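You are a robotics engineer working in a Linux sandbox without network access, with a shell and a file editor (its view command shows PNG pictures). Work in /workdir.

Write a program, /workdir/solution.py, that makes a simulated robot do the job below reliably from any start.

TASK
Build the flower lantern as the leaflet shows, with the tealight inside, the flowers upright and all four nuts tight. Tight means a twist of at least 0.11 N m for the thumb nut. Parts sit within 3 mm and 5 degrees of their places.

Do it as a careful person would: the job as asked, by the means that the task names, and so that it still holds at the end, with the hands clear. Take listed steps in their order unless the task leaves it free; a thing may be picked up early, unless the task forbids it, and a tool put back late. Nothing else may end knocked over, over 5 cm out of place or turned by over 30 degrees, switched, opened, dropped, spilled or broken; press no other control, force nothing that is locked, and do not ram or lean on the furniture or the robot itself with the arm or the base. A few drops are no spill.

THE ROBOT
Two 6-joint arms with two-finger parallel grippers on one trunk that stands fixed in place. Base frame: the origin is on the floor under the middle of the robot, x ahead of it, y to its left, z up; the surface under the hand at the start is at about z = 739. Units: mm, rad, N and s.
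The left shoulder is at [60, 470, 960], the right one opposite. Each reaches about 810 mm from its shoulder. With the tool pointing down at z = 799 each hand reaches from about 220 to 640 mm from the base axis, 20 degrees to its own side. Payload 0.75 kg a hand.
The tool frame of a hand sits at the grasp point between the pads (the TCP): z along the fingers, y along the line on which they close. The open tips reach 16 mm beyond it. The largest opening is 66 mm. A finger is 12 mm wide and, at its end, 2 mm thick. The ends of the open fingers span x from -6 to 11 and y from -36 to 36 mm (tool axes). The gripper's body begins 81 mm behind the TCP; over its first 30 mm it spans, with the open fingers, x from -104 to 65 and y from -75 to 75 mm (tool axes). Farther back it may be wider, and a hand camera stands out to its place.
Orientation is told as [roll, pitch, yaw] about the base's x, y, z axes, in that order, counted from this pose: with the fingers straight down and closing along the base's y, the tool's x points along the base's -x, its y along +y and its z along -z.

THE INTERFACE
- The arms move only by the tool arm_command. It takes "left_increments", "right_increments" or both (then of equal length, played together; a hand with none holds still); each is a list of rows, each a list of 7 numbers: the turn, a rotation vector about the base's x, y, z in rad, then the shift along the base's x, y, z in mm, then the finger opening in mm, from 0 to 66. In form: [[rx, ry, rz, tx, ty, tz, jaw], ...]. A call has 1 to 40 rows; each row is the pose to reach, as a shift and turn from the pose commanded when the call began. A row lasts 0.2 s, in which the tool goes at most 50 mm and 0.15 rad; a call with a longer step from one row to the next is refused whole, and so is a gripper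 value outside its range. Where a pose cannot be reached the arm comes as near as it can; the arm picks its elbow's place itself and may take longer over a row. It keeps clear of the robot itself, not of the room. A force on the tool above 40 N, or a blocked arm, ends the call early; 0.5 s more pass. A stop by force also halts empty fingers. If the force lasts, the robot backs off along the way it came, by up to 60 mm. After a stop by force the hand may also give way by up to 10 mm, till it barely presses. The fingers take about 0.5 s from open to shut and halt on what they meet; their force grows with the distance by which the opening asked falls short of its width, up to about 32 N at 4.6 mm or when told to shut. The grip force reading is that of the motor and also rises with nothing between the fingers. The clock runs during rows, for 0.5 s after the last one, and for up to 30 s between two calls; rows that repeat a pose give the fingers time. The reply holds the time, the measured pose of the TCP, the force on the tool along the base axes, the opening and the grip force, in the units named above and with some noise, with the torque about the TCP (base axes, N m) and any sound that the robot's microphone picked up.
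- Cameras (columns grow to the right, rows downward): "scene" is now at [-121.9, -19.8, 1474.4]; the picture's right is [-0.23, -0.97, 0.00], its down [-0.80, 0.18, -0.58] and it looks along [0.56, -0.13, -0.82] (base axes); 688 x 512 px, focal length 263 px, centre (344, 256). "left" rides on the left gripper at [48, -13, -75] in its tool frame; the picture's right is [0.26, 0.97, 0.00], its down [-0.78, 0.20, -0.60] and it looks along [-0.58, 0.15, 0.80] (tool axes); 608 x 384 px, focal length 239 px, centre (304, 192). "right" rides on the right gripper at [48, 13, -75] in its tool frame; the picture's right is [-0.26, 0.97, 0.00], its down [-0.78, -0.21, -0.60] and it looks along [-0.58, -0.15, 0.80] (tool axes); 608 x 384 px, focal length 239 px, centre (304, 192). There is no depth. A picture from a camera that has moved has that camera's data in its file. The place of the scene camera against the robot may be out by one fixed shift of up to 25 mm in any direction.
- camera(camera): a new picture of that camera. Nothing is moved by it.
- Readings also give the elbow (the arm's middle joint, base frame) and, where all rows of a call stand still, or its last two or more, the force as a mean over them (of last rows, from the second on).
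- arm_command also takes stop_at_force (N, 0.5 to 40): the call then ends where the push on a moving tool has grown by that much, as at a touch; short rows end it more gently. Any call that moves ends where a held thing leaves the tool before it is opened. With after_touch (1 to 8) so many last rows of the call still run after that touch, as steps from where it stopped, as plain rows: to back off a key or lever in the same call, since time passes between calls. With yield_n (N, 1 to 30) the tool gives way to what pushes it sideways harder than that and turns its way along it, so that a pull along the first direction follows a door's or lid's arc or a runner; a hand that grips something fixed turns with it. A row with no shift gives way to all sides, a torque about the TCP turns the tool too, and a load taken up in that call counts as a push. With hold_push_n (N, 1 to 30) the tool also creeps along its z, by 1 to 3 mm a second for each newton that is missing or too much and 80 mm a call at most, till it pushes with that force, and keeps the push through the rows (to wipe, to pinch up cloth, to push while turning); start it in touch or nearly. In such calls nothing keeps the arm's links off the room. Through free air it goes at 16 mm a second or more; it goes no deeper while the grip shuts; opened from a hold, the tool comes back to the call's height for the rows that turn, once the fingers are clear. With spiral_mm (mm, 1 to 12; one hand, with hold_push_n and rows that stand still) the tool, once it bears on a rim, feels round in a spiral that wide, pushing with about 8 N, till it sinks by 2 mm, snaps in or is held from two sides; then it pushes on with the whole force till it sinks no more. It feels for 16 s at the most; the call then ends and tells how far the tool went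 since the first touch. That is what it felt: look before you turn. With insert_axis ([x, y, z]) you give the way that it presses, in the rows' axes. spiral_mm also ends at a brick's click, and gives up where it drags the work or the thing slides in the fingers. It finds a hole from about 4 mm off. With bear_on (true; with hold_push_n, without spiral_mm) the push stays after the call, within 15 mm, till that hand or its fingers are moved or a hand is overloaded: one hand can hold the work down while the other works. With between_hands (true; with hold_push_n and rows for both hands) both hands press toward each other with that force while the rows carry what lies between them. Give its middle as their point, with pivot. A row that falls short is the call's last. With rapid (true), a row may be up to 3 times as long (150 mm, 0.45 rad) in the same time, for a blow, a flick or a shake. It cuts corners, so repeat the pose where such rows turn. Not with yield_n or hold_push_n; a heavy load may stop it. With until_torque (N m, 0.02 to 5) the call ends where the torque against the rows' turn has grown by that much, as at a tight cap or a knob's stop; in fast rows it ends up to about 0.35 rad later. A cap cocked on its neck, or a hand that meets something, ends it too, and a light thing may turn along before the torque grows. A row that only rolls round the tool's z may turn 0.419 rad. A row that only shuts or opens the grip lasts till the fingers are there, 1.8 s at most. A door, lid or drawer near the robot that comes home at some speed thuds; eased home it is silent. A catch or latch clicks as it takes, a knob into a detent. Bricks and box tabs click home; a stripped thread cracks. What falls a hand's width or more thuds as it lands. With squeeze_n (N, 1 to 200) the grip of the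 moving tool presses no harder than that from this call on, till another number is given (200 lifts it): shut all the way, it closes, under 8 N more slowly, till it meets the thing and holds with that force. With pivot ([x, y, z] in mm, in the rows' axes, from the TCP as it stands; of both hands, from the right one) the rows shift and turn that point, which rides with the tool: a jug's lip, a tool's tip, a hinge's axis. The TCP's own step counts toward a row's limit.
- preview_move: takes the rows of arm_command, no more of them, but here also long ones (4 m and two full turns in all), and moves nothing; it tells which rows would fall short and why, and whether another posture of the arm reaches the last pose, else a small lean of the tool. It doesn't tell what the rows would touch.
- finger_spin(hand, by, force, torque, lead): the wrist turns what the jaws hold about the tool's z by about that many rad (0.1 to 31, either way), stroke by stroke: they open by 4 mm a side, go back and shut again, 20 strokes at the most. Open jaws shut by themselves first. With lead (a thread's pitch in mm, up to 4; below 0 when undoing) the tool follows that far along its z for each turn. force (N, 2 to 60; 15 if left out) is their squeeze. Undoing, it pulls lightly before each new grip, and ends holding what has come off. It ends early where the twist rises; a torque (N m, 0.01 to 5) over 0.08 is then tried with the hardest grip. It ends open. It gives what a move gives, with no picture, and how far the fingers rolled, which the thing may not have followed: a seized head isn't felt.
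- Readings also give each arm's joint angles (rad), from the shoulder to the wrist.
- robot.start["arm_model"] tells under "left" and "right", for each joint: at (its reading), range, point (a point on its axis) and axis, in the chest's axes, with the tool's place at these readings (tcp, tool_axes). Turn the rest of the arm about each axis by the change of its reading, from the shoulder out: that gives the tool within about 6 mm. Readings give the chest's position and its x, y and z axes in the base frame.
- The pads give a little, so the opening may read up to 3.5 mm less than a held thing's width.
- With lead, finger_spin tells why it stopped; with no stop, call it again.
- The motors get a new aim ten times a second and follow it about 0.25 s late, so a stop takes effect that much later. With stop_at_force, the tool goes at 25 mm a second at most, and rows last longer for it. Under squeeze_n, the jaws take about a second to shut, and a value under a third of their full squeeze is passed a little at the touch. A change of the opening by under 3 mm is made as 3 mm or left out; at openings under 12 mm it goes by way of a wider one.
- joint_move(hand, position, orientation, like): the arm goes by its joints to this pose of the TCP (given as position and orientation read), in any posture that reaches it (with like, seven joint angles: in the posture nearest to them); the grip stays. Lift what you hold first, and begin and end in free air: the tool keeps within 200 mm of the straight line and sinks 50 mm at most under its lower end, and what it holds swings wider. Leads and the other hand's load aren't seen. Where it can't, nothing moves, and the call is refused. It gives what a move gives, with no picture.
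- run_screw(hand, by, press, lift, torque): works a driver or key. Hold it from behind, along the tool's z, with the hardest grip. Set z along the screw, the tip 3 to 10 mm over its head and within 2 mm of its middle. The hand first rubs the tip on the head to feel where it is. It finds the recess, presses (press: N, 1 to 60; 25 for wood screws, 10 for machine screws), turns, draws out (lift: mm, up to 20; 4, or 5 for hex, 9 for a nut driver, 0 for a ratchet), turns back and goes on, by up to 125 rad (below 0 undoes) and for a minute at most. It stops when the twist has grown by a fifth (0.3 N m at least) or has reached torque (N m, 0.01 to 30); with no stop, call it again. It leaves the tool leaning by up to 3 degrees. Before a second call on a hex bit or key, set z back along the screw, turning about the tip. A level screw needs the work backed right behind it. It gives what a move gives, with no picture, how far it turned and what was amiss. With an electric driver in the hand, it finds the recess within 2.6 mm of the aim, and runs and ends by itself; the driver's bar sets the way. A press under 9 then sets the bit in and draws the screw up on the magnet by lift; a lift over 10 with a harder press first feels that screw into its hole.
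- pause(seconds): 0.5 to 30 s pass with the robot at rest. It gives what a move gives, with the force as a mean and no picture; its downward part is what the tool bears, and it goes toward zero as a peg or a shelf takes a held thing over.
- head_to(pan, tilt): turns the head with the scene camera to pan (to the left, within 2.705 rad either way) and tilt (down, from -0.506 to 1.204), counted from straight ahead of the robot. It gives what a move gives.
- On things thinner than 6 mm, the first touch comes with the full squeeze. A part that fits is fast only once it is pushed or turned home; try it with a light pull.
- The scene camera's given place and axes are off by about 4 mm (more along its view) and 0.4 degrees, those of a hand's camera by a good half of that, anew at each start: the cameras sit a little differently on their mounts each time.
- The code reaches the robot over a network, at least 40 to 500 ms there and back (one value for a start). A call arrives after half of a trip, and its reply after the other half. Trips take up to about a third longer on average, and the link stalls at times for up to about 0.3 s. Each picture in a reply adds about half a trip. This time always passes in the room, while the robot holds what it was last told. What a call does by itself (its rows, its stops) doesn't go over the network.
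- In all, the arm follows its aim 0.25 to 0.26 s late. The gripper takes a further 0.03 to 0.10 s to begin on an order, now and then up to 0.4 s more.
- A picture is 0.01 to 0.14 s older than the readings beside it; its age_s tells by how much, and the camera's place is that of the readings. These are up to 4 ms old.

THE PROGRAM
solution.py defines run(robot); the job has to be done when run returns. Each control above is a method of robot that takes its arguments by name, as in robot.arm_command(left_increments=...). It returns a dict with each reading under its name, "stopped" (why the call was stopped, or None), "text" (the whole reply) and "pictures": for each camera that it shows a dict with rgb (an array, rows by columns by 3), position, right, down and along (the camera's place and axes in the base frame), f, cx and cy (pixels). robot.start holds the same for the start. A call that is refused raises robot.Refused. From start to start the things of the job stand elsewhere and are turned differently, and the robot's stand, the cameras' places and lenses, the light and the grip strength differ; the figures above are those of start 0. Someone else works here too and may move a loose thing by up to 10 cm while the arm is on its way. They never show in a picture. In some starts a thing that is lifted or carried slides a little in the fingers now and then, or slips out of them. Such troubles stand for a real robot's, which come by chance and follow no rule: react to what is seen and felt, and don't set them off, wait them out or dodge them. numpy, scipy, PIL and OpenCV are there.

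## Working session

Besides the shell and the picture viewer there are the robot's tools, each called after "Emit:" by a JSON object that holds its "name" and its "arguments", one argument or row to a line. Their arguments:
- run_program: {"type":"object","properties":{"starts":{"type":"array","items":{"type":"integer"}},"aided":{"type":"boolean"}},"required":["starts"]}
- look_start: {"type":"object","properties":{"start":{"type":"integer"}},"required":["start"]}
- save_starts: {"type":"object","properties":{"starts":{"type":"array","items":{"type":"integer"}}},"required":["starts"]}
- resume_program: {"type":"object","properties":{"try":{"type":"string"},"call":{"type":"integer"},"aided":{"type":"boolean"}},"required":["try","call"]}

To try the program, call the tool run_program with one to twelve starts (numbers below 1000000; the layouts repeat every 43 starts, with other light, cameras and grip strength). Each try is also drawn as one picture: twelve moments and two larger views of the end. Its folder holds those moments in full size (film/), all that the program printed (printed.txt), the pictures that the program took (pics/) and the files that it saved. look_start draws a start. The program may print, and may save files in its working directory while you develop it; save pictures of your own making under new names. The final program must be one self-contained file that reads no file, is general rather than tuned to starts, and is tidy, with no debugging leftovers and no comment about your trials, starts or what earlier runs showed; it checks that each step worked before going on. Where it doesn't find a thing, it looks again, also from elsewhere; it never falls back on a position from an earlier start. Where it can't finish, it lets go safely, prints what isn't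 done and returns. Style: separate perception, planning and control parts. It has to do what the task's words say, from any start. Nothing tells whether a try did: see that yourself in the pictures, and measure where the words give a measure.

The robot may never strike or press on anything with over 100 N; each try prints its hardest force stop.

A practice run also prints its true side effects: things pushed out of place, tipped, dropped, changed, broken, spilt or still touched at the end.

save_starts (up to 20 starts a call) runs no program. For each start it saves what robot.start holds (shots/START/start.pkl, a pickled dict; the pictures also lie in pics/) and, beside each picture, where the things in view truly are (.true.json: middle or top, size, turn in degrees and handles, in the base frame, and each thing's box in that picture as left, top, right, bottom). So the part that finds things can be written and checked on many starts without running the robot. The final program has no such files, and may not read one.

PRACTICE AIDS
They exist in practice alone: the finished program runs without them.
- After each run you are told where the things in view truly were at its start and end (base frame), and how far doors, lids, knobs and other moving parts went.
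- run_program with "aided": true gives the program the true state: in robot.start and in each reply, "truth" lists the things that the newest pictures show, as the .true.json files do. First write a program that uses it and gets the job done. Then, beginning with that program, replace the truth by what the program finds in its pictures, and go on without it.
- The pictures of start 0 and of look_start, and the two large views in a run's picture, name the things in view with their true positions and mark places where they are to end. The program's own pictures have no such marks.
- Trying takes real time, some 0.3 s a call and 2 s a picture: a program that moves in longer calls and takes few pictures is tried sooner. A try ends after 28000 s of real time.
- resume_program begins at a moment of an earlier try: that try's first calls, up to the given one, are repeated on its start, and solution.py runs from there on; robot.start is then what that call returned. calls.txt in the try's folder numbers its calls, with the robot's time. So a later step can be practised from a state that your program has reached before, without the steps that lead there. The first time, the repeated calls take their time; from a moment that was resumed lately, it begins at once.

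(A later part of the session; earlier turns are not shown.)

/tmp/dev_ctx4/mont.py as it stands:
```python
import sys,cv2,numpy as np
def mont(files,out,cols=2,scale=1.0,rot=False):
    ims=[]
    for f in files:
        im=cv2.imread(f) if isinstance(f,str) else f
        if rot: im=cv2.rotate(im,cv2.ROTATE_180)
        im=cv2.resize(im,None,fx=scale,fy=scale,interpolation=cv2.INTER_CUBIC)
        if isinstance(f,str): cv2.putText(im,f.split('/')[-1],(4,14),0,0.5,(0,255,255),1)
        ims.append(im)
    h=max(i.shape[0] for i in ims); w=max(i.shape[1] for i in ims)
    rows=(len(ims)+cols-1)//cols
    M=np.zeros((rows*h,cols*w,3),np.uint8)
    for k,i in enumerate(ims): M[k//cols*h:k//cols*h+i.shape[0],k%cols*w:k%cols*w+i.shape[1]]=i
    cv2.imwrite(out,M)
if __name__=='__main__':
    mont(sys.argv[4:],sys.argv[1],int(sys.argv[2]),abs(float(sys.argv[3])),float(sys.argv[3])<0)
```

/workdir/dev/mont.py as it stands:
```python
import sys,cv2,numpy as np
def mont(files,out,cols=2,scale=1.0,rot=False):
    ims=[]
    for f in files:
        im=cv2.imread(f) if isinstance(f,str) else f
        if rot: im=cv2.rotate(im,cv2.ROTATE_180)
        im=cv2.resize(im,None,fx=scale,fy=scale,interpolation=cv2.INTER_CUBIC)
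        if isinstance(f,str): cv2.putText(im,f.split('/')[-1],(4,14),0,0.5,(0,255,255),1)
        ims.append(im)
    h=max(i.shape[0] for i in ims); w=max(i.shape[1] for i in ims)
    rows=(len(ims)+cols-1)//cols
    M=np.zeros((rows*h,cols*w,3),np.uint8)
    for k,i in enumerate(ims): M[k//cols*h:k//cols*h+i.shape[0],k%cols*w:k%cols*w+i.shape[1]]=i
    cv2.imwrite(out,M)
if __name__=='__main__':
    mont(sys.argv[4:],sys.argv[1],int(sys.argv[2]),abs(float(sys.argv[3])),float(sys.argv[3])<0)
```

```bash
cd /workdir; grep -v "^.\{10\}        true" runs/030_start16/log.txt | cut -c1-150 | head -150
```

```text
  62   82    lantern (447.6 -13.3 748.9 yaw 1.2 tilt 0.1) 0.20 7248
  62   82    lantern (356.6 175.0 750.0 yaw -0.4 tilt 0.4) 0.15 7884
  62   82    lantern (356.6 175.0 750.0 yaw 89.6 tilt 0.4) 0.15 7883
  62   82    lantern (356.6 175.0 750.0 yaw -90.4 tilt 0.4) 0.15 7885
  62   82    lantern (356.6 175.0 750.0 yaw 179.6 tilt 0.4) 0.15 7883
  62   82    lantern (360.0 -24.5 748.6 yaw 14.4 tilt 0.4) 0.81 7711
  62   82    roof 0.38 (353.9 178.5 768.6 yaw 89.8 tilt 0.3) 0.82 4634 6
  62   82    post 0.60 (454.3 303.4 793.5 yaw 90.3 tilt 0.4) 0.79 2758 6
  62   82    post 0.57 (529.5 303.1 794.2 yaw 89.8 tilt 0.6) 0.80 2364 6
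  62   82    post 0.53 (453.9 231.2 793.9 yaw 90.0 tilt 0.6) 0.70 2514 6
  62   82    post 0.53 (655.4 -149.1 795.9 yaw 94.4 tilt 0.2) 0.15 2867 6
  62   82    post 0.51 (656.5 -178.6 794.6 yaw 77.5 tilt 0.4) 0.13 2816 6
  62   82    post 0.49 (529.1 231.1 794.2 yaw 89.8 tilt 0.5) 0.76 2908 6
  62   82    pane 0.62 (496.9 -204.2 792.0 yaw -0.2 tilt 2.2) 0.85 1762 6
  62   82    pane 0.61 (497.4 -147.8 791.6 yaw -0.1 tilt 2.4) 0.83 1730 6
  62   82    pane 0.58 (659.1 -155.5 794.0 yaw 91.9 tilt 4.2) 0.44 1538 6
  62   82    pane 0.58 (496.4 -260.1 792.3 yaw -0.4 tilt 2.0) 0.80 1721 6
  62   82    pane 0.56 (497.4 -91.7 791.3 yaw -0.2 tilt 2.1) 0.83 1669 6
  62   82    nut 0.66 (334.5 79.1 754.7 yaw 0.0 tilt 1.0) 0.94 772 6
  62   82    nut 0.64 (304.1 -285.4 756.1 yaw -0.0 tilt 1.8) 0.87 855 6
  62   82    nut 0.56 (283.6 75.1 754.0 yaw 0.0 tilt 2.5) 0.74 800 6
  62   82    nut 0.53 (345.7 -205.7 755.8 yaw -0.0 tilt 0.2) 0.78 868 6
  62   82    tealight 0.44 (326.3 280.7 765.0 yaw -0.0 tilt 1.2) 0.87 943 6
  62   82 sites 4.0 [(360, -25), (360, -25), (360, -25), (360, -25), (360, -25)]
  62   82 BUILD tealight (326.6 280.6 747.8 yaw -0.0 tilt 1.2) seat 0 left 5
  64  114    locate tealight (326.4 280.9 747.9 yaw -0.0 tilt 0.1) [-0.2  0.3  0.1  6.  17.7 -0. ] 0.97 310
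  67  117    at grip [-0.   0.5 -0.5 -3.1  4.4  0.4]
  68  119    width 35.2
  69  119    gripped [-0.9  0.3  0.8  0.3 -9.6  0.8] 0.80 244
  71  120    held [-0.1  0.1  0.5  0.5 29.  -4.2] 0.79 242
  73  124    held [ 0.1  0.1  0.3  0.   9.7 -6.8] 0.78 242
  73  124    locate base (359.9 -25.3 746.8 yaw 14.3 tilt 0.4) [-0.1 -0.7 -1.9 -1.  -2.  -0.9] 0.89 1105
  76  127    held [ -0.1  -0.1  -0.3  -3.5 -40.4   2.3] 0.80 242
  76  127    locate base (359.8 -25.0 746.2 yaw 14.2 tilt 0.4) [-0.1  0.2 -0.6 -2.8 -1.4 -1.2] 0.91 865
  79  130    above [ 0.6 -0.2  0.1  0.6 -0.1 -3.2] [-5.7  8.7  0.9]
  80  131    in -7.0 [-2.   2.6  1.2]
  81  132    seat 0.2 [-7.7 12.5  5.4]
  83  133    held [-0.2  0.1  0.1  0.2 -9.   1.4] 0.78 237
  83  133    height 0.1
  87  137    locate base (359.5 -24.8 746.6 yaw 14.4 tilt 0.5) [-0.3  0.2  0.4 -0.4 -1.1  3.2] 0.84 1323
  87  137    at seat tealight 0 [ 0.5 -0.8  0.6 -6.4 -3.8 -0. ] 0.96 298
  87  137 sites 3.8 [(359, -25), (359, -25), (359, -25), (359, -25)]
  87  137 BUILD post (530.0 302.9 748.2 yaw 89.8 tilt 0.6) seat 0 left 10
  89  142    locate post (529.8 303.7 747.7 yaw 90.3 tilt 0.3) [-0.2  0.8 -0.5  3.5  6.2  8.7] 0.84 685
  92  146    at grip [ 0.6  0.1  0.   2.1 -2.5 -6.6]
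  93  147    width 17.3
  94  147    gripped [-1.   0.9  0.4 -8.6 -0.7  3.5] 0.82 620
  96  149    held [-0.4 -0.1  0.   1.6 -6.7  8.2] 0.83 609
  98  152    held [ 0.2 -0.2 -0.2  3.1  1.1  8.1] 0.75 612
  98  152    locate base (359.5 -24.8 747.0 yaw 14.2 tilt 0.3) [ 0.1 -0.   0.4  1.6  2.8 -3.9] 0.83 1348
 101  155    held [-0.1 -0.  -0.2  0.2 -2.7  3.1] 0.77 611
 101  155    locate base (359.7 -24.6 747.1 yaw 14.3 tilt 0.4) [ 0.1  0.2  0.1 -0.9 -0.6  2. ] 0.82 1331
 106  159    above [-0.5  1.4 -2.1 13.1  1.5 -2. ] [ 4.6 -5.9 -1.5]
 107  161    in -2.3 [0.1 1.  1.5]
 110  165    held [ 0.1 -0.1 -0.1  0.7 -1.1 -4.2] 0.78 611
 110  165    locate base (359.9 -24.4 747.4 yaw 14.4 tilt 0.3) [0.2 0.2 0.2 1.1 1.5 1.4] 0.82 1334
 115  170    above [ 0.4 -0.1  2.  -3.6  3.3  2.4] [ 0.9 -0.7  2.5]
 116  171    in -5.6 [ 1.4 -2.   2.7]
 117  173    down [ 0.5 -0.5 -0.7 -2.3  1.8  1.7] [ 0.5 -1.8  2.3]
 118  174    down [ 0.6 -0.4 -1.8 -0.   0.5  1.2] [ 1.2 -1.3  1.5]
 119  176    down [ 0.7 -0.1 -2.8  4.6  2.  -2.1] [ 0.9 -2.3  3. ]
 120  176    held [  0.    0.   -0.2  -2.2  -2.6 -10.2] 0.82 609
 121  178    seat -0.8 [ 0.9 -1.5  8.7]
 123  179    held [-0.3  0.  -0.3 -2.7 -8.4 -7.3] 0.79 615
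 123  179    height -0.6
 127  183    locate base (359.8 -23.4 746.6 yaw 15.5 tilt 0.5) [-0.1  1.  -0.8 -3.  -3.8 19.7] 0.79 2111
 127  183    at seat post 0 [-0.1  0.6  0.9 -0.  -5.  -4.1] 0.79 626
 127  183 sites 3.7 [(360, -23), (360, -23), (360, -23), (360, -23)]
 127  183 BUILD post (529.5 231.0 748.2 yaw 89.8 tilt 0.5) seat 3 left 25
 129  188    locate post (529.6 231.1 747.8 yaw 89.0 tilt 0.2) [  0.2   0.1  -0.4   0.4   6.1 -14.6] 0.89 937
 132  192    at grip [ 0.6 -0.8  0.4  2.4 -0.3  1.9]
 133  193    width 17.0
 134  193    gripped [ -1.2   0.3   0.1 -24.7   6.9 -71.3] 0.89 822
 136  194    held [ 0.5 -0.3 -0.5 24.8  2.6 63.3] 0.84 831
 138  198    held [  0.    0.4   0.3 -16.7   3.2 -33.7] 0.79 822
 138  198    locate base (359.9 -23.2 746.6 yaw 15.6 tilt 0.4) [0.1 0.2 0.  2.  1.6 0.7] 0.86 999
 141  202    held [  0.1   0.   -0.   -3.6   4.3 -10.9] 0.84 826
 141  202    locate base (359.5 -23.1 747.1 yaw 15.4 tilt 0.2) [-0.4  0.1  0.5 -1.2  3.4 -3.2] 0.94 142
 144  205    above [ -0.2  -0.2   1.2   0.    0.  -11. ] [ 1.6 -1.9 -2.6]
 145  207    in -7.3 [ 5.  -5.6  1.4]
 146  209    down [ 0.4  0.8 -6.1 11.3  4.6  6.9] [ 3.7 -3.5  1.7]
 147  210    down [  0.1   1.6 -13.   23.4  16.   10.4] [ 2.3 -4.2  6. ]
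 148  212    down [  0.9   0.6 -12.9  21.2  15.4  10.5] [0.9 0.1 1.8]
 149  212    held [ 1.3  0.4 -0.8 -2.2 21.9  6.8] 0.90 832
 150  215    seat 5.5 [0.5 0.2 1.3]
 152  216    held [ 1.8 -0.2 -0.9  8.3 30.2 10.7] 0.83 848
 152  216    height 3.6
 154  219    seat 3.6 [-1.7  3.5  4.1]
 156  220    held [  1.8  -0.1  -1.5  -3.   31.8 -10.7] 0.86 867
 156  220    height 4.1
 158  225    seat 0.0 [ 3.  -2.6  2.3]
 160  226    held [ 1.9 -0.  -1.   1.9 32.4  3.1] 0.82 880
 160  226    height -0.5
 164  230    locate base (360.4 -21.9 746.9 yaw 13.8 tilt 0.5) [  1.    1.2  -0.2   4.7  -2.8 -28. ] 0.79 1106
 164  230    at seat post 3 [  0.1   0.2   0.1   0.8  -2.9 -10.9] 0.74 831
 164  230 sites 3.4 [(360, -22), (360, -22), (360, -22), (360, -22)]
 164  230 BUILD post (454.6 303.4 747.5 yaw 90.3 tilt 0.4) seat 1 left 5
 166  235    locate post (454.4 303.6 747.3 yaw 90.0 tilt 0.2) [-0.2  0.2 -0.2  0.9  2.8 -4.9] 0.81 589
 169  239    at grip [ 0.7 -0.1 -0.1  2.  -1.5  1. ]
 170  240    width 17.0
 171  240    gripped [-1.   0.   0.1  2.  -5.  -6.4] 0.83 533
 173  241    held [-0.6  0.  -0.  -0.7 -9.7  1.5] 0.81 525
 175  245    held [ 0.1 -0.  -0.3 -0.2 -0.5 -4. ] 0.77 523
 175  245    locate base (360.3 -22.1 746.4 yaw 14.3 tilt 0.3) [-0.1 -0.3 -0.5 -5.9  0.2  8.6] 0.72 1489
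 178  248    held [-0.  -0.1 -0.   0.9 -1.4  3.5] 0.79 522
 178  248    locate base (360.4 -22.4 746.2 yaw 14.2 tilt 0.3) [ 0.  -0.3 -0.2  0.5  0.4 -1.5] 0.72 1426
 183  253    above [ 0.6  0.8  0.   3.1 -7.2  2.6] [-4.9  7.5 -1.6]
 184  255    in -10.0 [ 1.7 -3.   3.1]
 185  256    down [ 0.1 -0.8  1.7 -1.2  3.1 -2.1] [ 1.2 -2.3  3.1]
 186  258    down [ 0.7 -1.3  1.8 -0.9  1.3 -2.8] [ 0.8 -0.8  2.3]
 187  260    down [ 0.6 -1.   0.4  4.9  2.9 -4.1] [ 1.6 -3.8  2.8]
 188  260    held [-0.1 -0.  -0.3 -1.1 -5.7  2.5] 0.84 518
 189  262    seat 4.8 [-2.6  6.1 16.4]
 191  263    held [ 0.9  0.2 -0.3 -3.9  9.5 10.3] 0.82 521
 191  263    height 4.9
 193  267    seat 4.8 [-3.9  7.3 11.6]
 195  267    held [ 0.2  0.1  0.1 -1.4  3.7 -6.3] 0.86 526
 195  267    height 4.6
 197  272    seat 0.6 [0.4 0.5 8.7]
 199  273    held [ 0.4 -0.1  0.1  1.   7.4  3.9] 0.84 535
 199  273    height 0.3
 203  277    locate base (360.1 -23.0 746.4 yaw 14.0 tilt 0.4) [-0.3 -0.6  0.2  1.4 -1.9 -3.9] 0.73 2470
 203  277    at seat post 1 [-0.4  0.6  0.9  2.4 -0.3 -8.5] 0.82 557
 203  277 sites 3.4 [(360, -23), (360, -23), (360, -23), (360, -23)]
 203  277 BUILD post (454.4 231.4 747.9 yaw 90.0 tilt 0.6) seat 2 left 20
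 205  282    locate post (454.8 232.4 746.8 yaw 95.0 tilt 0.0) [ 0.4  1.  -1.1 -2.9  9.7 87.3] 0.79 861
 208  285    at grip [-0.2 -0.8  0.4 -2.8 -0.3 -5.5]
 209  286    width 17.3
 210  286    gripped [ -0.9  -0.2  -0.8  -2.6   5.5 -21.3] 0.87 784
 212  288    held [ 0.1 -0.2 -0.2  6.2 -0.4  8.1] 0.86 770
 214  292    held [-0.   0.  -0.   0.  -1.4  1. ] 0.81 769
 214  292    locate base (360.4 -22.8 746.9 yaw 13.8 tilt 0.5) [ 0.3  0.2  0.5 -0.5 -1.9 -1.9] 0.78 910
 217  294    held [-0.   0.   0.1  0.  -0.3  1. ] 0.82 766
 217  294    locate base (360.3 -22.9 747.0 yaw 13.9 tilt 0.4) [-0.1 -0.1  0.1  1.2  2.4  1.1] 0.79 965
 220  298    above [ 0.6  0.2  0.6  7.1 -2.4 -1. ] [ 1.8 -3.3  1.7]
 221  300    in -0.9 [-0.9  1.3  2.5]
 224  303    held [ 0.   0.1 -0.  -0.1  0.2 -0.4] 0.82 766
 224  303    locate base (360.3 -22.9 747.0 yaw 14.1 tilt 0.5) [-0.  -0.   0.   0.5 -0.6  2.7] 0.80 946
 229  308    above [-1.5 -0.6 -0.5  0.3  0.  -0.8] [-3.1  8.2 -2.4]
 230  310    in -7.8 [ 2.6 -3.4  1.3]
 231  312    down [ 0.6  0.7 -3.2 -0.2  2.   2.6] [ 0.3 -2.4  1.5]
 232  313    down [ 0.8  0.  -3.6  1.7  2.6  1.6] [ 2.  -2.4  2.3]
 233  315    down [ 1.3 -0.5 -3.4 -0.2  1.7  0.7] [ 1.  -2.8  1.8]
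 234  315    held [  0.1   0.8   0.4 -21.2   5.9 -45. ] 0.90 773
 235  317    seat -0.4 [ 1.9 -3.1  2.5]
 237  318    held [ 1.7 -0.4 -0.8 16.4 16.5 52.3] 0.78 786
 237  318    height -0.9
 241  322    locate base (358.6 -22.1 746.8 yaw 12.7 tilt 0.4) [ -1.6   0.9  -0.2  -0.2   0.1 -24.2] 0.80 2266
 241  322    at seat post 2 [ 0.9 -0.8 -1.6  5.7 -0.3 44.8] 0.84 795
 241  322 sites 3.2 [(359, -22), (359, -22), (359, -22)]
```

View /workdir/runs/030_start16/film.png

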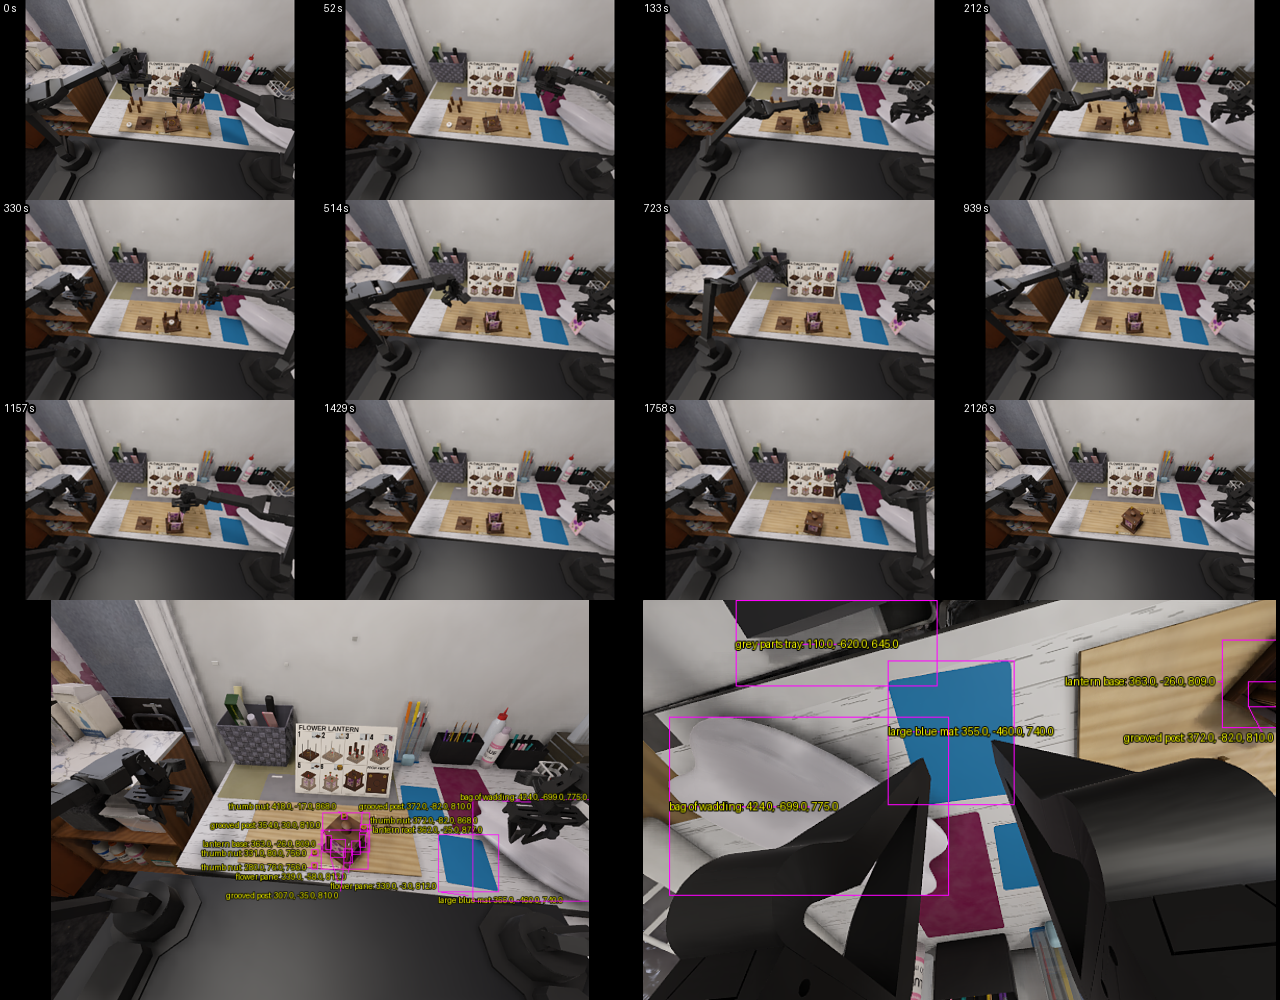

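```bash
cd /workdir; grep -v "^.\{10\}        true" runs/030_start16/log.txt | cut -c1-130 | sed -n '150,400p' | grep -v " held \| down \|at grip\| width" | grep -v "  \(nut\|roof\|post\|pane\|tealight\) 0\.\|lantern (" | head -90
```

```text
 241  322 sites 3.2 [(359, -22), (359, -22), (359, -22)]
 241  322 BUILD pane (496.6 -258.7 749.9 yaw -0.4 tilt 2.0) seat 3 right 15
 244  330    locate pane (496.7 -258.1 748.9 yaw -0.3 tilt 2.7) [ 0.2  0.5 -1.  12.6 -0.4  1. ] 0.89 482
 251  336    gripped [ 0.2  0.6 -0.3 -2.8  1.  -1.8] 0.91 324
 255  342    locate base (358.0 -21.7 748.5 yaw 13.2 tilt 0.2) [-0.6  0.4  1.7  1.   8.6  8.9] 0.84 1242
 258  344    locate base (358.2 -21.8 749.3 yaw 13.0 tilt 0.2) [ 0.2 -0.1  0.8 -0.2  0.5 -2.6] 0.81 1562
 261  347    above [ -0.   -0.3  -0.6 -11.4   3.   -0.6] [ 5.6  6.9 -0.9]
 262  350    in -2.6 [1.8 0.7 1.8]
 265  353    locate base (358.4 -22.7 749.9 yaw 12.6 tilt 0.2) [ 0.2 -0.9  0.7  1.1  0.5 -6.7] 0.81 1464
 266  355    above [ 0.  -0.1 -1.  -3.4  0.5  5.9] [1.9 2.  1.8]
 267  356    in -5.3 [1.6 2.  2.3]
 272  363    seat -1.2 [2.1 1.3 7.9]
 274  364    height -2.7
 278  368    locate base (358.3 -22.4 749.5 yaw 12.8 tilt 0.2) [-0.1  0.3 -0.4 -0.9 -1.4  2. ] 0.75 2567
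 278  368    at seat pane 3 [-0.6 -0.  -0.8  4.8  6.6  3.2] 0.95 251
 278  368 sites 3.3 [(358, -22), (358, -22), (358, -22)]
 278  368 BUILD pane (497.1 -202.5 749.5 yaw -0.2 tilt 2.2) seat 0 right 15
 280  374    locate pane (495.4 -201.7 749.6 yaw -0.2 tilt 3.1) [-1.7  0.8  0.1 15.3 10.9 -0.3] 0.90 447
 285  378    gripped [-0.5 -0.2  0.1 12.9  0.9 -0.8] 0.84 329
 289  383    locate base (358.4 -22.5 749.9 yaw 12.1 tilt 0.0) [  0.2  -0.1   0.4  -2.   -0.5 -11.9] 0.84 1790
 292  386    locate base (358.5 -22.5 750.0 yaw 12.1 tilt 0.1) [ 0.1  0.   0.1 -1.  -1.   0.2] 0.82 2391
 297  391    above [-0.4 -1.7 -1.5 -9.1 -0.6  1.8] [-0.3 -0.9  0.9]
 298  392    in -7.2 [0.  2.4 2.4]
 303  399    seat -0.9 [ 0.4  3.9 10.9]
 305  400    height -9.3
 309  405    locate base (358.9 -22.9 749.6 yaw 12.1 tilt 0.2) [ 0.4 -0.4 -0.4  3.6  0.2 -0.1] 0.78 3115
 309  405    at seat pane 0 [-0.2 -0.2  1.5 -1.2  4.5 -1.5] 0.92 324
 309  405 sites 3.3 [(359, -23), (359, -23), (359, -23)]
 309  405 BUILD pane (497.6 -146.0 749.1 yaw -0.1 tilt 2.4) seat 1 right 0
 311  409    locate pane (497.2 -145.8 749.4 yaw -0.3 tilt 3.2) [-0.4  0.2  0.3 14.4  3.3 -2.8] 0.89 388
 316  413    gripped [-0.8 -0.5 -0.2 15.  -0.1  2.3] 0.78 224
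 320  420    locate base (358.7 -23.2 749.6 yaw 12.2 tilt 0.2) [-0.2 -0.3 -0.   0.   1.8  1.3] 0.80 2159
 323  423    locate base (358.7 -23.4 749.9 yaw 12.1 tilt 0.1) [-0.  -0.2  0.3 -1.4 -0.7 -0.7] 0.83 2109
 328  428    above [ 0.2  0.5  0.1  1.9 -6.9  1.7] [-5.6 -7.9 -2.4]
 329  429    in -0.7 [ 2.6  4.2 13.7]
 332  433    locate base (358.8 -23.2 750.0 yaw 12.1 tilt 0.1) [ 0.1  0.2  0.1 -0.3  0.8 -1. ] 0.83 2123
 334  436    above [-0.4  0.4 -0.4 -2.4  3.5 -4. ] [1.5 2.  1.8]
 335  438    in -1.6 [1.1 2.7 9.8]
 338  441    locate base (358.7 -23.2 749.9 yaw 12.1 tilt 0.2) [-0.1  0.  -0.1  0.9  0.1  1.3] 0.84 2073
 340  444    above [ 0.2  0.   1.1  0.8 -2.1 -0.4] [ 4.5  8.1 -0.5]
 341  446    in -8.3 [ 0.1 -0.3 -0.1]
 346  452    seat 2.9 [1.  0.9 1.3]
 348  453    height 1.9
 352  457    locate base (358.0 -25.0 749.9 yaw 12.2 tilt 0.3) [-0.7 -1.8  0.   1.3  2.2  1.7] 0.81 3056
 352  457    at seat pane 1 [-0.4 -0.1 -0.   3.4  4.5  8.2] 0.96 313
 352  457 sites 3.4 [(358, -25), (358, -25), (358, -25)]
 352  457 BUILD pane (497.5 -90.1 748.8 yaw -0.2 tilt 2.1) seat 2 right 10
 354  463    locate pane (497.6 -89.7 749.2 yaw -0.2 tilt 3.5) [ 0.1  0.4  0.4 24.6  0.4  0.2] 0.90 451
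 361  469    gripped [-0.2 -0.6 -0.1 16.6  1.3 -1.8] 0.89 286
 365  473    locate base (358.3 -24.3 749.2 yaw 11.9 tilt 0.2) [ 0.3  0.7 -0.8 -0.4 -5.7 -5.1] 0.78 1444
 368  477    locate base (358.3 -24.2 749.0 yaw 12.0 tilt 0.2) [ 0.   0.  -0.1 -1.   1.   1.4] 0.80 1855
 369  478    above [-0.3  0.3 -0.3 -0.7  1.7 -2.1] [-0.8  0.5  1.8]
 370  480    in -6.1 [0.5 0.9 3. ]
 375  486    seat 0.1 [-0.4  1.9  8.4]
 377  487 TROUBLE <run_path>.Trouble: the pane isn't seen between the fingers ['work', 'step', 'step', 'build', 'lower', 'feel_hel
 438  581    locate base (356.9 -27.9 749.0 yaw 11.6 tilt 0.1) [ 0.2 -0.3  0.6  1.8  3.3 -2.4] 0.80 1935
 441  584    locate base (356.9 -28.2 749.4 yaw 11.5 tilt 0.2) [-0.  -0.3  0.4 -0.  -1.5 -0.7] 0.81 1720
 442  586    above [-0.6  0.2 -0.3  0.7  3.6  6.1] [ 0.4 -0.4  0. ]
 443  587    in -4.8 [-0.4 -2.1  0. ]
 448  594    seat 0.6 [1.6 2.3 2.3]
 450  595 TROUBLE <run_path>.Trouble: the pane isn't seen between the fingers ['work', 'step', 'step', 'go_on_with', 'build', 'low
 511  687    locate base (356.5 -30.2 748.3 yaw 10.4 tilt 0.1) [ 0.9  0.5 -0.4  1.4  1.3 -0.8] 0.82 1757
 514  690    locate base (356.2 -30.3 748.5 yaw 10.3 tilt 0.2) [-0.2 -0.1  0.2  0.8 -0.9 -1.6] 0.83 1735
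 516  692    above [ 0.4  0.4  0.7  4.2  1.7 -2.7] [ 0.4 -0.4  1.5]
 517  693    in -6.8 [0.7 2.4 2.6]
 522  700    seat 0.4 [-0.9 -0.5 10.1]
 524  701 TROUBLE <run_path>.Trouble: the pane isn't seen between the fingers ['work', 'step', 'step', 'go_on_with', 'build', 'low
 585  794    locate base (353.9 -34.6 748.8 yaw 9.2 tilt 0.2) [ 0.3 -0.3  0.8  1.9  1.2 -1.4] 0.79 1864
 588  796    locate base (353.9 -34.5 749.1 yaw 9.1 tilt 0.3) [-0.   0.1  0.3  1.8 -1.7 -1.5] 0.81 1726
 590  799    above [ 0.2  0.1  0.7 -6.6  3.1 -2.7] [-0.2 -1.   0.5]
 591  800    in -1.3 [0.2 1.3 4. ]
 594  805    locate base (353.7 -34.6 749.3 yaw 9.3 tilt 0.2) [-0.2 -0.   0.2 -0.9  1.3  2.5] 0.80 1709
 598  809    above [-0.4 -0.4  0.3  3.3  2.4 -0.1] [-0.3 -1.3  0.4]
 599  811    in -7.7 [1.8 2.7 2.5]
 604  817    seat -0.6 [-0.2  1.1  9.2]
 606  818 TROUBLE <run_path>.Trouble: the pane isn't seen between the fingers ['work', 'step', 'step', 'go_on_with', 'build', 'low
 667  911    locate base (351.7 -38.9 748.0 yaw 7.8 tilt 0.1) [ 0.2  1.1  1.2  0.9  5.4 -3.3] 0.83 1745
 670  914    locate base (351.2 -38.9 748.6 yaw 7.7 tilt 0.2) [-0.4 -0.   0.6  0.8 -1.2 -1.4] 0.82 1698
 675  918    above [ 1.  -0.9 -1.   5.8 -2.3  1.3] [-2.7 -2.6 -0.7]
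 676  920    in -4.5 [0.2 1.1 3.1]
 681  927    seat 0.4 [-0.7 -2.1  6.2]
 683  928 TROUBLE <run_path>.Trouble: the pane isn't seen between the fingers ['work', 'step', 'step', 'go_on_with', 'build', 'low
 744 1019    locate base (350.5 -40.5 749.4 yaw 7.2 tilt 0.2) [ 0.1  0.4  0.8  4.2  0.  -1. ] 0.83 1753
 747 1023    locate base (350.3 -40.7 749.5 yaw 7.1 tilt 0.2) [-0.1 -0.2  0.1  0.7 -0.2 -1.4] 0.84 1721
 752 1028    above [-0.4 -0.2  2.4  6.8  5.2 -3.2] [ 2.8  3.9 -1.1]
 753 1030    in -4.9 [2.3 2.4 2. ]
 758 1036    seat 2.7 [0.5 2.4 2.8]
 760 1037 TROUBLE <run_path>.Trouble: the pane isn't seen between the fingers ['work', 'step', 'step', 'go_on_with', 'build', 'low
 821 1128    locate base (350.1 -41.5 748.2 yaw 6.5 tilt 0.1) [ 0.7  0.9  0.   4.4  0.2 -2.5] 0.81 1662
 824 1131    locate base (349.7 -41.7 748.5 yaw 6.5 tilt 0.2) [-0.4 -0.2  0.3  0.7 -0.5  0.7] 0.83 1670
```

```bash
cd /workdir; cat > dev/dm.py <<'E'
# dm.py RUN first last [name] : montage of debug crops
import sys,glob; sys.path.insert(0,'/workdir/dev')
from mont import mont
r,a,b=sys.argv[1],int(sys.argv[2]),int(sys.argv[3]); n=sys.argv[4] if len(sys.argv)>4 else ''
F=[f for f in sorted(glob.glob('/workdir/runs/%s/dbg/*%s*.jpg'%(r,n))) if a<=int(f.split('/')[-1][:4])<=b]
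import cv2
mont([cv2.imread(f) for f in F[:20]],'/tmp/m.png',min(5,len(F))); print(len(F))
E
python3 dev/dm.py 030_start16 270 380 pane; grep -v "^.\{10\}        true" runs/030_start16/log.txt | cut -c1-130 | awk '$1>=1040' | grep -v " held \| down \|at grip\| width" | grep -v "  \(nut\|roof\|post\|pane\|tealight\) 0\." | head -130
```

```text
22
1065 1465    lantern (348.0 -44.9 747.9 yaw 6.4 tilt 0.2) 0.81 10352
1067 1478    locate base (348.5 -44.7 748.6 yaw 6.3 tilt 0.3) [ 0.4  0.2  0.7  3.2 -0.  -2.1] 0.80 1601
1070 1480    locate base (348.2 -44.9 749.3 yaw 6.2 tilt 0.2) [-0.3 -0.3  0.7 -0.6 -0.  -2.1] 0.84 1649
1075 1485    above [  0.3  -1.8  -0.2 -10.    5.7   7.6] [0.4 1.6 1.4]
1076 1487    in -2.9 [ 0.7 -1.1  3.5]
1079 1490    locate base (348.2 -45.2 749.9 yaw 6.3 tilt 0.2) [ 0.  -0.3  0.6  0.4  0.   2.7] 0.84 1612
1080 1492    above [ 0.1  0.2 -1.2 -1.9  7.4 -3.5] [0.2 2.7 2.2]
1081 1494    in -4.0 [0.8 2.3 1.2]
1086 1501    seat -1.5 [1.3 1.6 1.9]
1088 1501    height -18.5
1092 1505    locate base (347.7 -45.2 749.8 yaw 6.3 tilt 0.1) [-0.5  0.  -0.1 -0.4  4.2 -0.2] 0.77 2525
1092 1505    at seat pane 2 [-0.3 -0.3  1.9 -1.7 -2.2 -8.7] 0.95 307
1092 1505 sites 1.6 [(348, -45), (348, -45)]
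1092 1505 BUILD roof (353.7 178.4 747.5 yaw 89.7 tilt 0.4) seat 0 left 15
1095 1514    locate roof (353.9 179.0 749.1 yaw 89.7 tilt 0.5) [ 0.2  0.6  1.6 -0.4 -2.3 -0. ] 0.79 862
1101 1518    gripped [-0.4 -0.2  1.1 -8.9  2.7 -0.7] 0.78 507
1105 1524    locate base (345.5 -46.5 749.1 yaw 6.4 tilt 0.2) [-2.2 -1.3 -0.7 -4.2 -1.8  1.8] 0.83 930
1108 1527    locate base (346.5 -45.8 749.2 yaw 6.3 tilt 0.0) [ 1.   0.7  0.1  2.5  1.3 -2.7] 1.00 36
1113 1532    above [-0.6 -1.2 -0.2 -3.1  8.   1.1] [-2.8  6.4 -2.7]
1114 1533    in 0.7 [ 1.5 -2.6  2.6]
1117 1538    locate base (345.4 -45.9 749.1 yaw 6.4 tilt 0.0) [-0.1  0.6  0.   2.4  1.3 -0.4] 0.99 33
1122 1544    above [  0.9  -0.7   1.  -20.9  -8.    3.5] [-4.9  9.1 -1.5]
1123 1544    in -2.3 [ 4.  -8.5  6.2]
1126 1548    locate base (346.5 -45.7 749.2 yaw 6.2 tilt 0.0) [ 1.   0.8  0.1  2.5  1.3 -4.1] 0.96 33
1127 1550    above [ 0.5 -0.3  0.3  1.2  0.5 -4.8] [-2.5  5.   0.6]
1128 1552    in -6.9 [ 1.7 -3.1  1.5]
1129 1553    seat -1.7 [ 2.6 -2.8  6.5]
1131 1554    height -1.9
1135 1558    locate base (347.5 -45.7 747.9 yaw 6.5 tilt 0.4) [ 1.9  0.8 -1.2  3.5 -6.   1. ] 0.72 929
1135 1558    at seat roof 0 [ 0.1 -0.1  0.  -2.1 -3.3 -0.4] 0.70 737
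1135 1558 sites 1.2 [(347, -46)]
1135 1558 BUILD nut (304.0 -285.6 750.1 yaw 0.0 tilt 1.0) seat 0 right 0
1138 1566    locate nut (303.0 -286.0 750.3 yaw 0.0 tilt 0.1) [ -1.   -0.3   0.2 -14.1 -10.1   0. ] 0.81 309
1143 1571    gripped [0.2 0.4 0.9 0.4 7.9 0.2] 0.86 168
1147 1579    locate base (347.6 -45.7 750.2 yaw 6.7 tilt 0.2) [0.2 0.1 2.3 2.2 7.5 3.5] 0.78 1355
1150 1581    locate base (347.9 -46.1 751.4 yaw 6.6 tilt 0.2) [ 0.3 -0.4  1.2 -0.1  2.2 -2. ] 0.79 1196
1155 1587    above [ 0.8  0.2 -0.9 -1.6 -1.2 -0.5] [-0.8 -1.5 -1.2]
1156 1588    on rod -3.4 [5.5 9.  9.6]
1159 1592    height 4.5
1163 1597    nut gap 4.36 [ 1.2 -1.4 -0.1] 0.81 [-0.23  0.79 17.69]
1165 1602    rolled q6 2.69 0.02 [2.1 2.7 0.7] 17.0 None 
1169 1606    nut gap 3.58 [ 0.3  0.4 -0.1] 0.82 [-0.37  0.47 19.07]
1171 1611    rolled q6 2.68 0.03 [ 7.3  8.6 -0.2] 17.0 None 
1175 1616    nut gap 2.91 [0.2 1.4 0. ] 0.80 [ 1.05 -1.   20.67]
1179 1619    settled [ 0.5  1.4 -2.7 -6.3  4.8 -0. ] [-0.1  0.1  0.8 -1.5  2.   9.2]
1181 1623    rolled q6 2.69 0.01 [-3.9 -5.6 -0.1] 17.0 None 
1185 1629    nut gap 2.77 [ 0.2 -0.5  0.6] 0.76 [ 1.19  0.01 14.34]
1190 1633    settled [ 1.   0.5  3.7  5.8 -9.  -0. ] [-0.4 -1.2  1.   2.4 -2.9  0.1]
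1192 1637    rolled q6 2.69 0.02 [4.6 4.2 4.4] 17.0 None 
1196 1643    nut gap 1.88 [-0.3 -0.8 -0.2] 0.76 [ 0.13  0.63 15.05]
1198 1645    settled [ 0.4 -0.5  3.  11.2 -8.4  0. ] [-0.  -0.6 -0.1  9.5 -9.3  0.2]
1200 1649    rolled q6 -1.59 0.03 [ 1.1 -1.1  4.9] 17.0 None 
1201 1652    rolled q6 -0.49 0.02 [1.4 2.  7.4] 17.0 None 
1202 1656    rolled q6 0.61 -0.01 [-3.6 -3.9  0.7] 17.0 None 
1203 1659    rolled q6 1.71 0.01 [3.8 4.2 7.9] 17.0 None 
1204 1662    rolled q6 2.70 0.01 [-3.2 -4.3  2.5] 17.0 None 
1208 1668    nut gap 1.03 [ 1.  -2.  -0.1] 0.76 [-0.58  1.53 16.3 ]
1213 1672    settled [  0.1  -1.7   2.2   9.9 -10.2   0. ] [ -0.3   0.2  -0.2  17.2 -13.1   1.2]
1215 1676    rolled q6 -1.59 0.02 [-3.6 -4.3  0.6] 17.0 None 
1216 1680    rolled q6 -0.48 0.03 [ -8.2 -11.8  -0.3] 17.0 None 
1217 1683    rolled q6 0.61 -0.01 [2.2 3.4 2.8] 17.0 None 
1218 1686    rolled q6 1.71 0.06 [6.7 8.9 7.1] 17.0 None 
1219 1689       STOP stopped in row 8 (right hand): the torque grew by the amount asked; the commanded pose is now the measured on
1219 1689    rolled q6 2.26 -0.1 [-4.2 -5.9  0.3] 17.0 stopped in row 8 (right hand): the torque grew by the amount asked; the com
1220 1690    more q6 2.29 0.19 [-2.1 -2.8  1.6] None 
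1221 1691    more q6 2.35 0.18 [3.7 5.4 5.3] None 
1222 1692    more q6 2.42 0.12 [ -6.7 -10.5   0.5] None 
1223 1694    more q6 2.47 0.14 [-2.8 -4.5  0.2] None 
1227 1698    locate base (346.9 -44.1 751.3 yaw -2.8 tilt 0.2) [  -3.7    5.    -0.1   -6.1   -2.7 -163.1] 0.39 1703
1227 1698 TROUBLE <run_path>.Trouble: the base is not where it was ['work', 'step', 'step', 'build', 'screw_on', 'tighten', 'locat
1286 1779    lantern (345.0 -42.1 750.1 yaw -4.8 tilt 0.3) 0.41 11125
1286 1779    lantern (373.4 -44.0 748.8 yaw -12.1 tilt 0.4) 0.24 10317
1286 1779    lantern (373.4 -44.0 748.8 yaw 77.9 tilt 0.4) 0.24 10269
1286 1779    lantern (373.4 -44.1 748.9 yaw -102.2 tilt 0.4) 0.24 10261
1286 1779    lantern (373.4 -44.0 748.7 yaw 167.8 tilt 0.3) 0.24 10250
1286 1779    lantern (321.2 -32.6 748.9 yaw -12.3 tilt 0.3) 0.35 11053
1286 1779    lantern (321.1 -32.6 748.9 yaw 77.8 tilt 0.3) 0.34 10978
1286 1779    lantern (321.3 -32.7 749.0 yaw -102.3 tilt 0.3) 0.34 11023
1286 1779    lantern (321.0 -32.6 748.9 yaw 167.7 tilt 0.3) 0.34 11035
1286 1779 TROUBLE <run_path>.Trouble: the lantern's base was not found ['work', 'look_round', 'look_round', 'take_stock', 'find_la
1344 1872    lantern (344.9 -44.5 750.9 yaw -1.5 tilt 0.5) 0.30 9115
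1344 1872    lantern (379.1 -44.9 749.7 yaw -11.9 tilt 0.1) 0.23 10259
1344 1872    lantern (379.0 -44.8 749.5 yaw 78.3 tilt 0.2) 0.23 10182
1344 1872    lantern (379.0 -44.8 749.5 yaw -101.8 tilt 0.2) 0.23 10401
1344 1872    lantern (379.1 -44.8 749.5 yaw 168.2 tilt 0.1) 0.23 10456
1344 1872    lantern (323.7 -33.3 748.8 yaw -12.1 tilt 0.4) 0.34 10809
1344 1872    lantern (323.8 -33.3 748.9 yaw 77.8 tilt 0.2) 0.33 10859
1344 1872    lantern (322.2 -32.9 748.9 yaw -102.1 tilt 0.2) 0.32 10968
1344 1872    lantern (323.9 -33.4 748.9 yaw 168.1 tilt 0.2) 0.33 10897
1344 1872 TROUBLE <run_path>.Trouble: the lantern's base was not found ['work', 'look_round', 'look_round', 'take_stock', 'find_la
1402 1964    lantern (349.2 -43.8 750.3 yaw -0.8 tilt 0.1) 0.32 10668
1402 1964    lantern (387.4 -46.0 748.9 yaw -11.7 tilt 0.1) 0.23 9122
1402 1964    lantern (387.3 -46.0 748.8 yaw 78.3 tilt 0.1) 0.22 9294
1402 1964    lantern (387.2 -46.0 748.9 yaw -101.8 tilt 0.1) 0.23 9139
1402 1964    lantern (387.3 -46.0 749.0 yaw 168.2 tilt 0.1) 0.22 9407
1402 1964    lantern (337.3 -34.8 748.9 yaw -7.8 tilt 0.6) 0.51 11144
1402 1964    lantern (337.4 -34.9 748.9 yaw 82.1 tilt 0.6) 0.52 11017
1402 1964    lantern (337.2 -34.7 748.8 yaw -97.7 tilt 0.8) 0.51 11065
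1402 1964    lantern (337.3 -35.0 748.9 yaw 172.2 tilt 0.6) 0.50 11068
1402 1964 sites 3.7 [(337, -35)]
1402 1964 BUILD nut (345.9 -205.7 749.9 yaw -0.0 tilt 0.8) seat 3 right 0
1404 1983    locate nut (344.6 -205.7 750.2 yaw -0.0 tilt 0.0) [-1.3  0.   0.3 -6.9 12.5  0. ] 0.92 315
1409 1987    gripped [-0.3  0.4  0.5 -0.1  7.6 -0.2] 1.00 174
1413 1996    locate base (341.6 -36.4 750.5 yaw -12.1 tilt 0.2) [  4.3  -1.5   1.6  -2.  -14.  -74.8] 0.64 1795
1416 1998    locate base (341.6 -37.1 751.1 yaw -12.1 tilt 0.1) [-0.  -0.7  0.6 -0.6  2.9 -1.1] 0.66 1663
1421 2004    above [-0.2  0.   1.3  0.8 -3.2  3.3] [-1.7 -3.8 -1.2]
1422 2005    on rod -1.5 [ 0.5 -2.5  9.6]
1425 2009    height 4.3
1429 2015    nut gap 3.78 [ 0.2  0.7 -0.5] 0.77 [-0.67  0.7  16.38]
1431 2017    settled [-0.3 -0.9  1.6  4.9  1.7 -0. ] [-0.   0.6  0.6  8.5 -8.7  4.3]
1433 2021    rolled q6 2.68 0.02 [ 4.3  2.7 -1.3] 17.0 None 
1437 2025    nut gap 3.60 [ 3.5 -1.   0.5] 0.80 [-0.61  2.85 21.43]
1442 2030    settled [ 0.4 -2.9 -3.4  5.  -5.7 -0. ] [-1.8 -1.3 -1.5 -1.6 -5.5 -0.1]
1444 2034    rolled q6 2.68 0.04 [3.2 4.  0.7] 17.0 None 
1448 2040    nut gap 2.48 [ 1.6  0.9 -0.4] 0.75 [ 0.52 -0.21 17.12]
1450 2044    rolled q6 2.67 0.04 [2.1 3.1 4. ] 17.0 None 
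1454 2049    nut gap 2.02 [-1.8 -1.1  0.2] 0.75 [-1.86  0.32 18.31]
1459 2053    settled [-1.7 -1.  -0.3  6.5 -9.4 -0. ] [-0.3 -0.  -0.4 12.4 -8.  -2.1]
1461 2057    rolled q6 2.67 -0.03 [2.8 4.  1.1] 17.0 None 
1465 2062    nut gap 0.95 [ 0.2 -0.9 -0.4] 0.74 [-1.68  1.62 22.51]
1470 2066    settled [-1.1 -2.3 -3.9 14.  -8.4  0. ] [ -1.4  -1.   -0.5   2.8 -10.3  -2.2]
1472 2071    rolled q6 -1.60 0.02 [-5.7 -5.9 -4.4] 17.0 None 
1473 2074    rolled q6 -0.51 0.04 [-1.7 -2.6  3.1] 17.0 None 
1474 2078    rolled q6 0.57 0.07 [1.7 2.6 1. ] 17.0 None 
1475 2081    rolled q6 1.68 0.04 [6.4 6.9 1.9] 17.0 None 
1476 2084    rolled q6 2.72 -0.04 [5.5 4.8 2.2] 17.0 None 
1480 2089    nut gap 0.53 [2.9 0.5 0.3] 0.73 [-0.6   0.78 20.58]
1485 2093    settled [ -0.4  -1.   -1.6   4.7 -10.2   0. ] [  0.3  -0.3  -1.    6.8 -12.6   0. ]
1487 2097    rolled q6 -1.59 0.05 [-5.8 -5.9  0.8] 17.0 None 
1488 2101    rolled q6 -0.51 0.01 [-5.4 -5.9 -1.5] 17.0 None 
```

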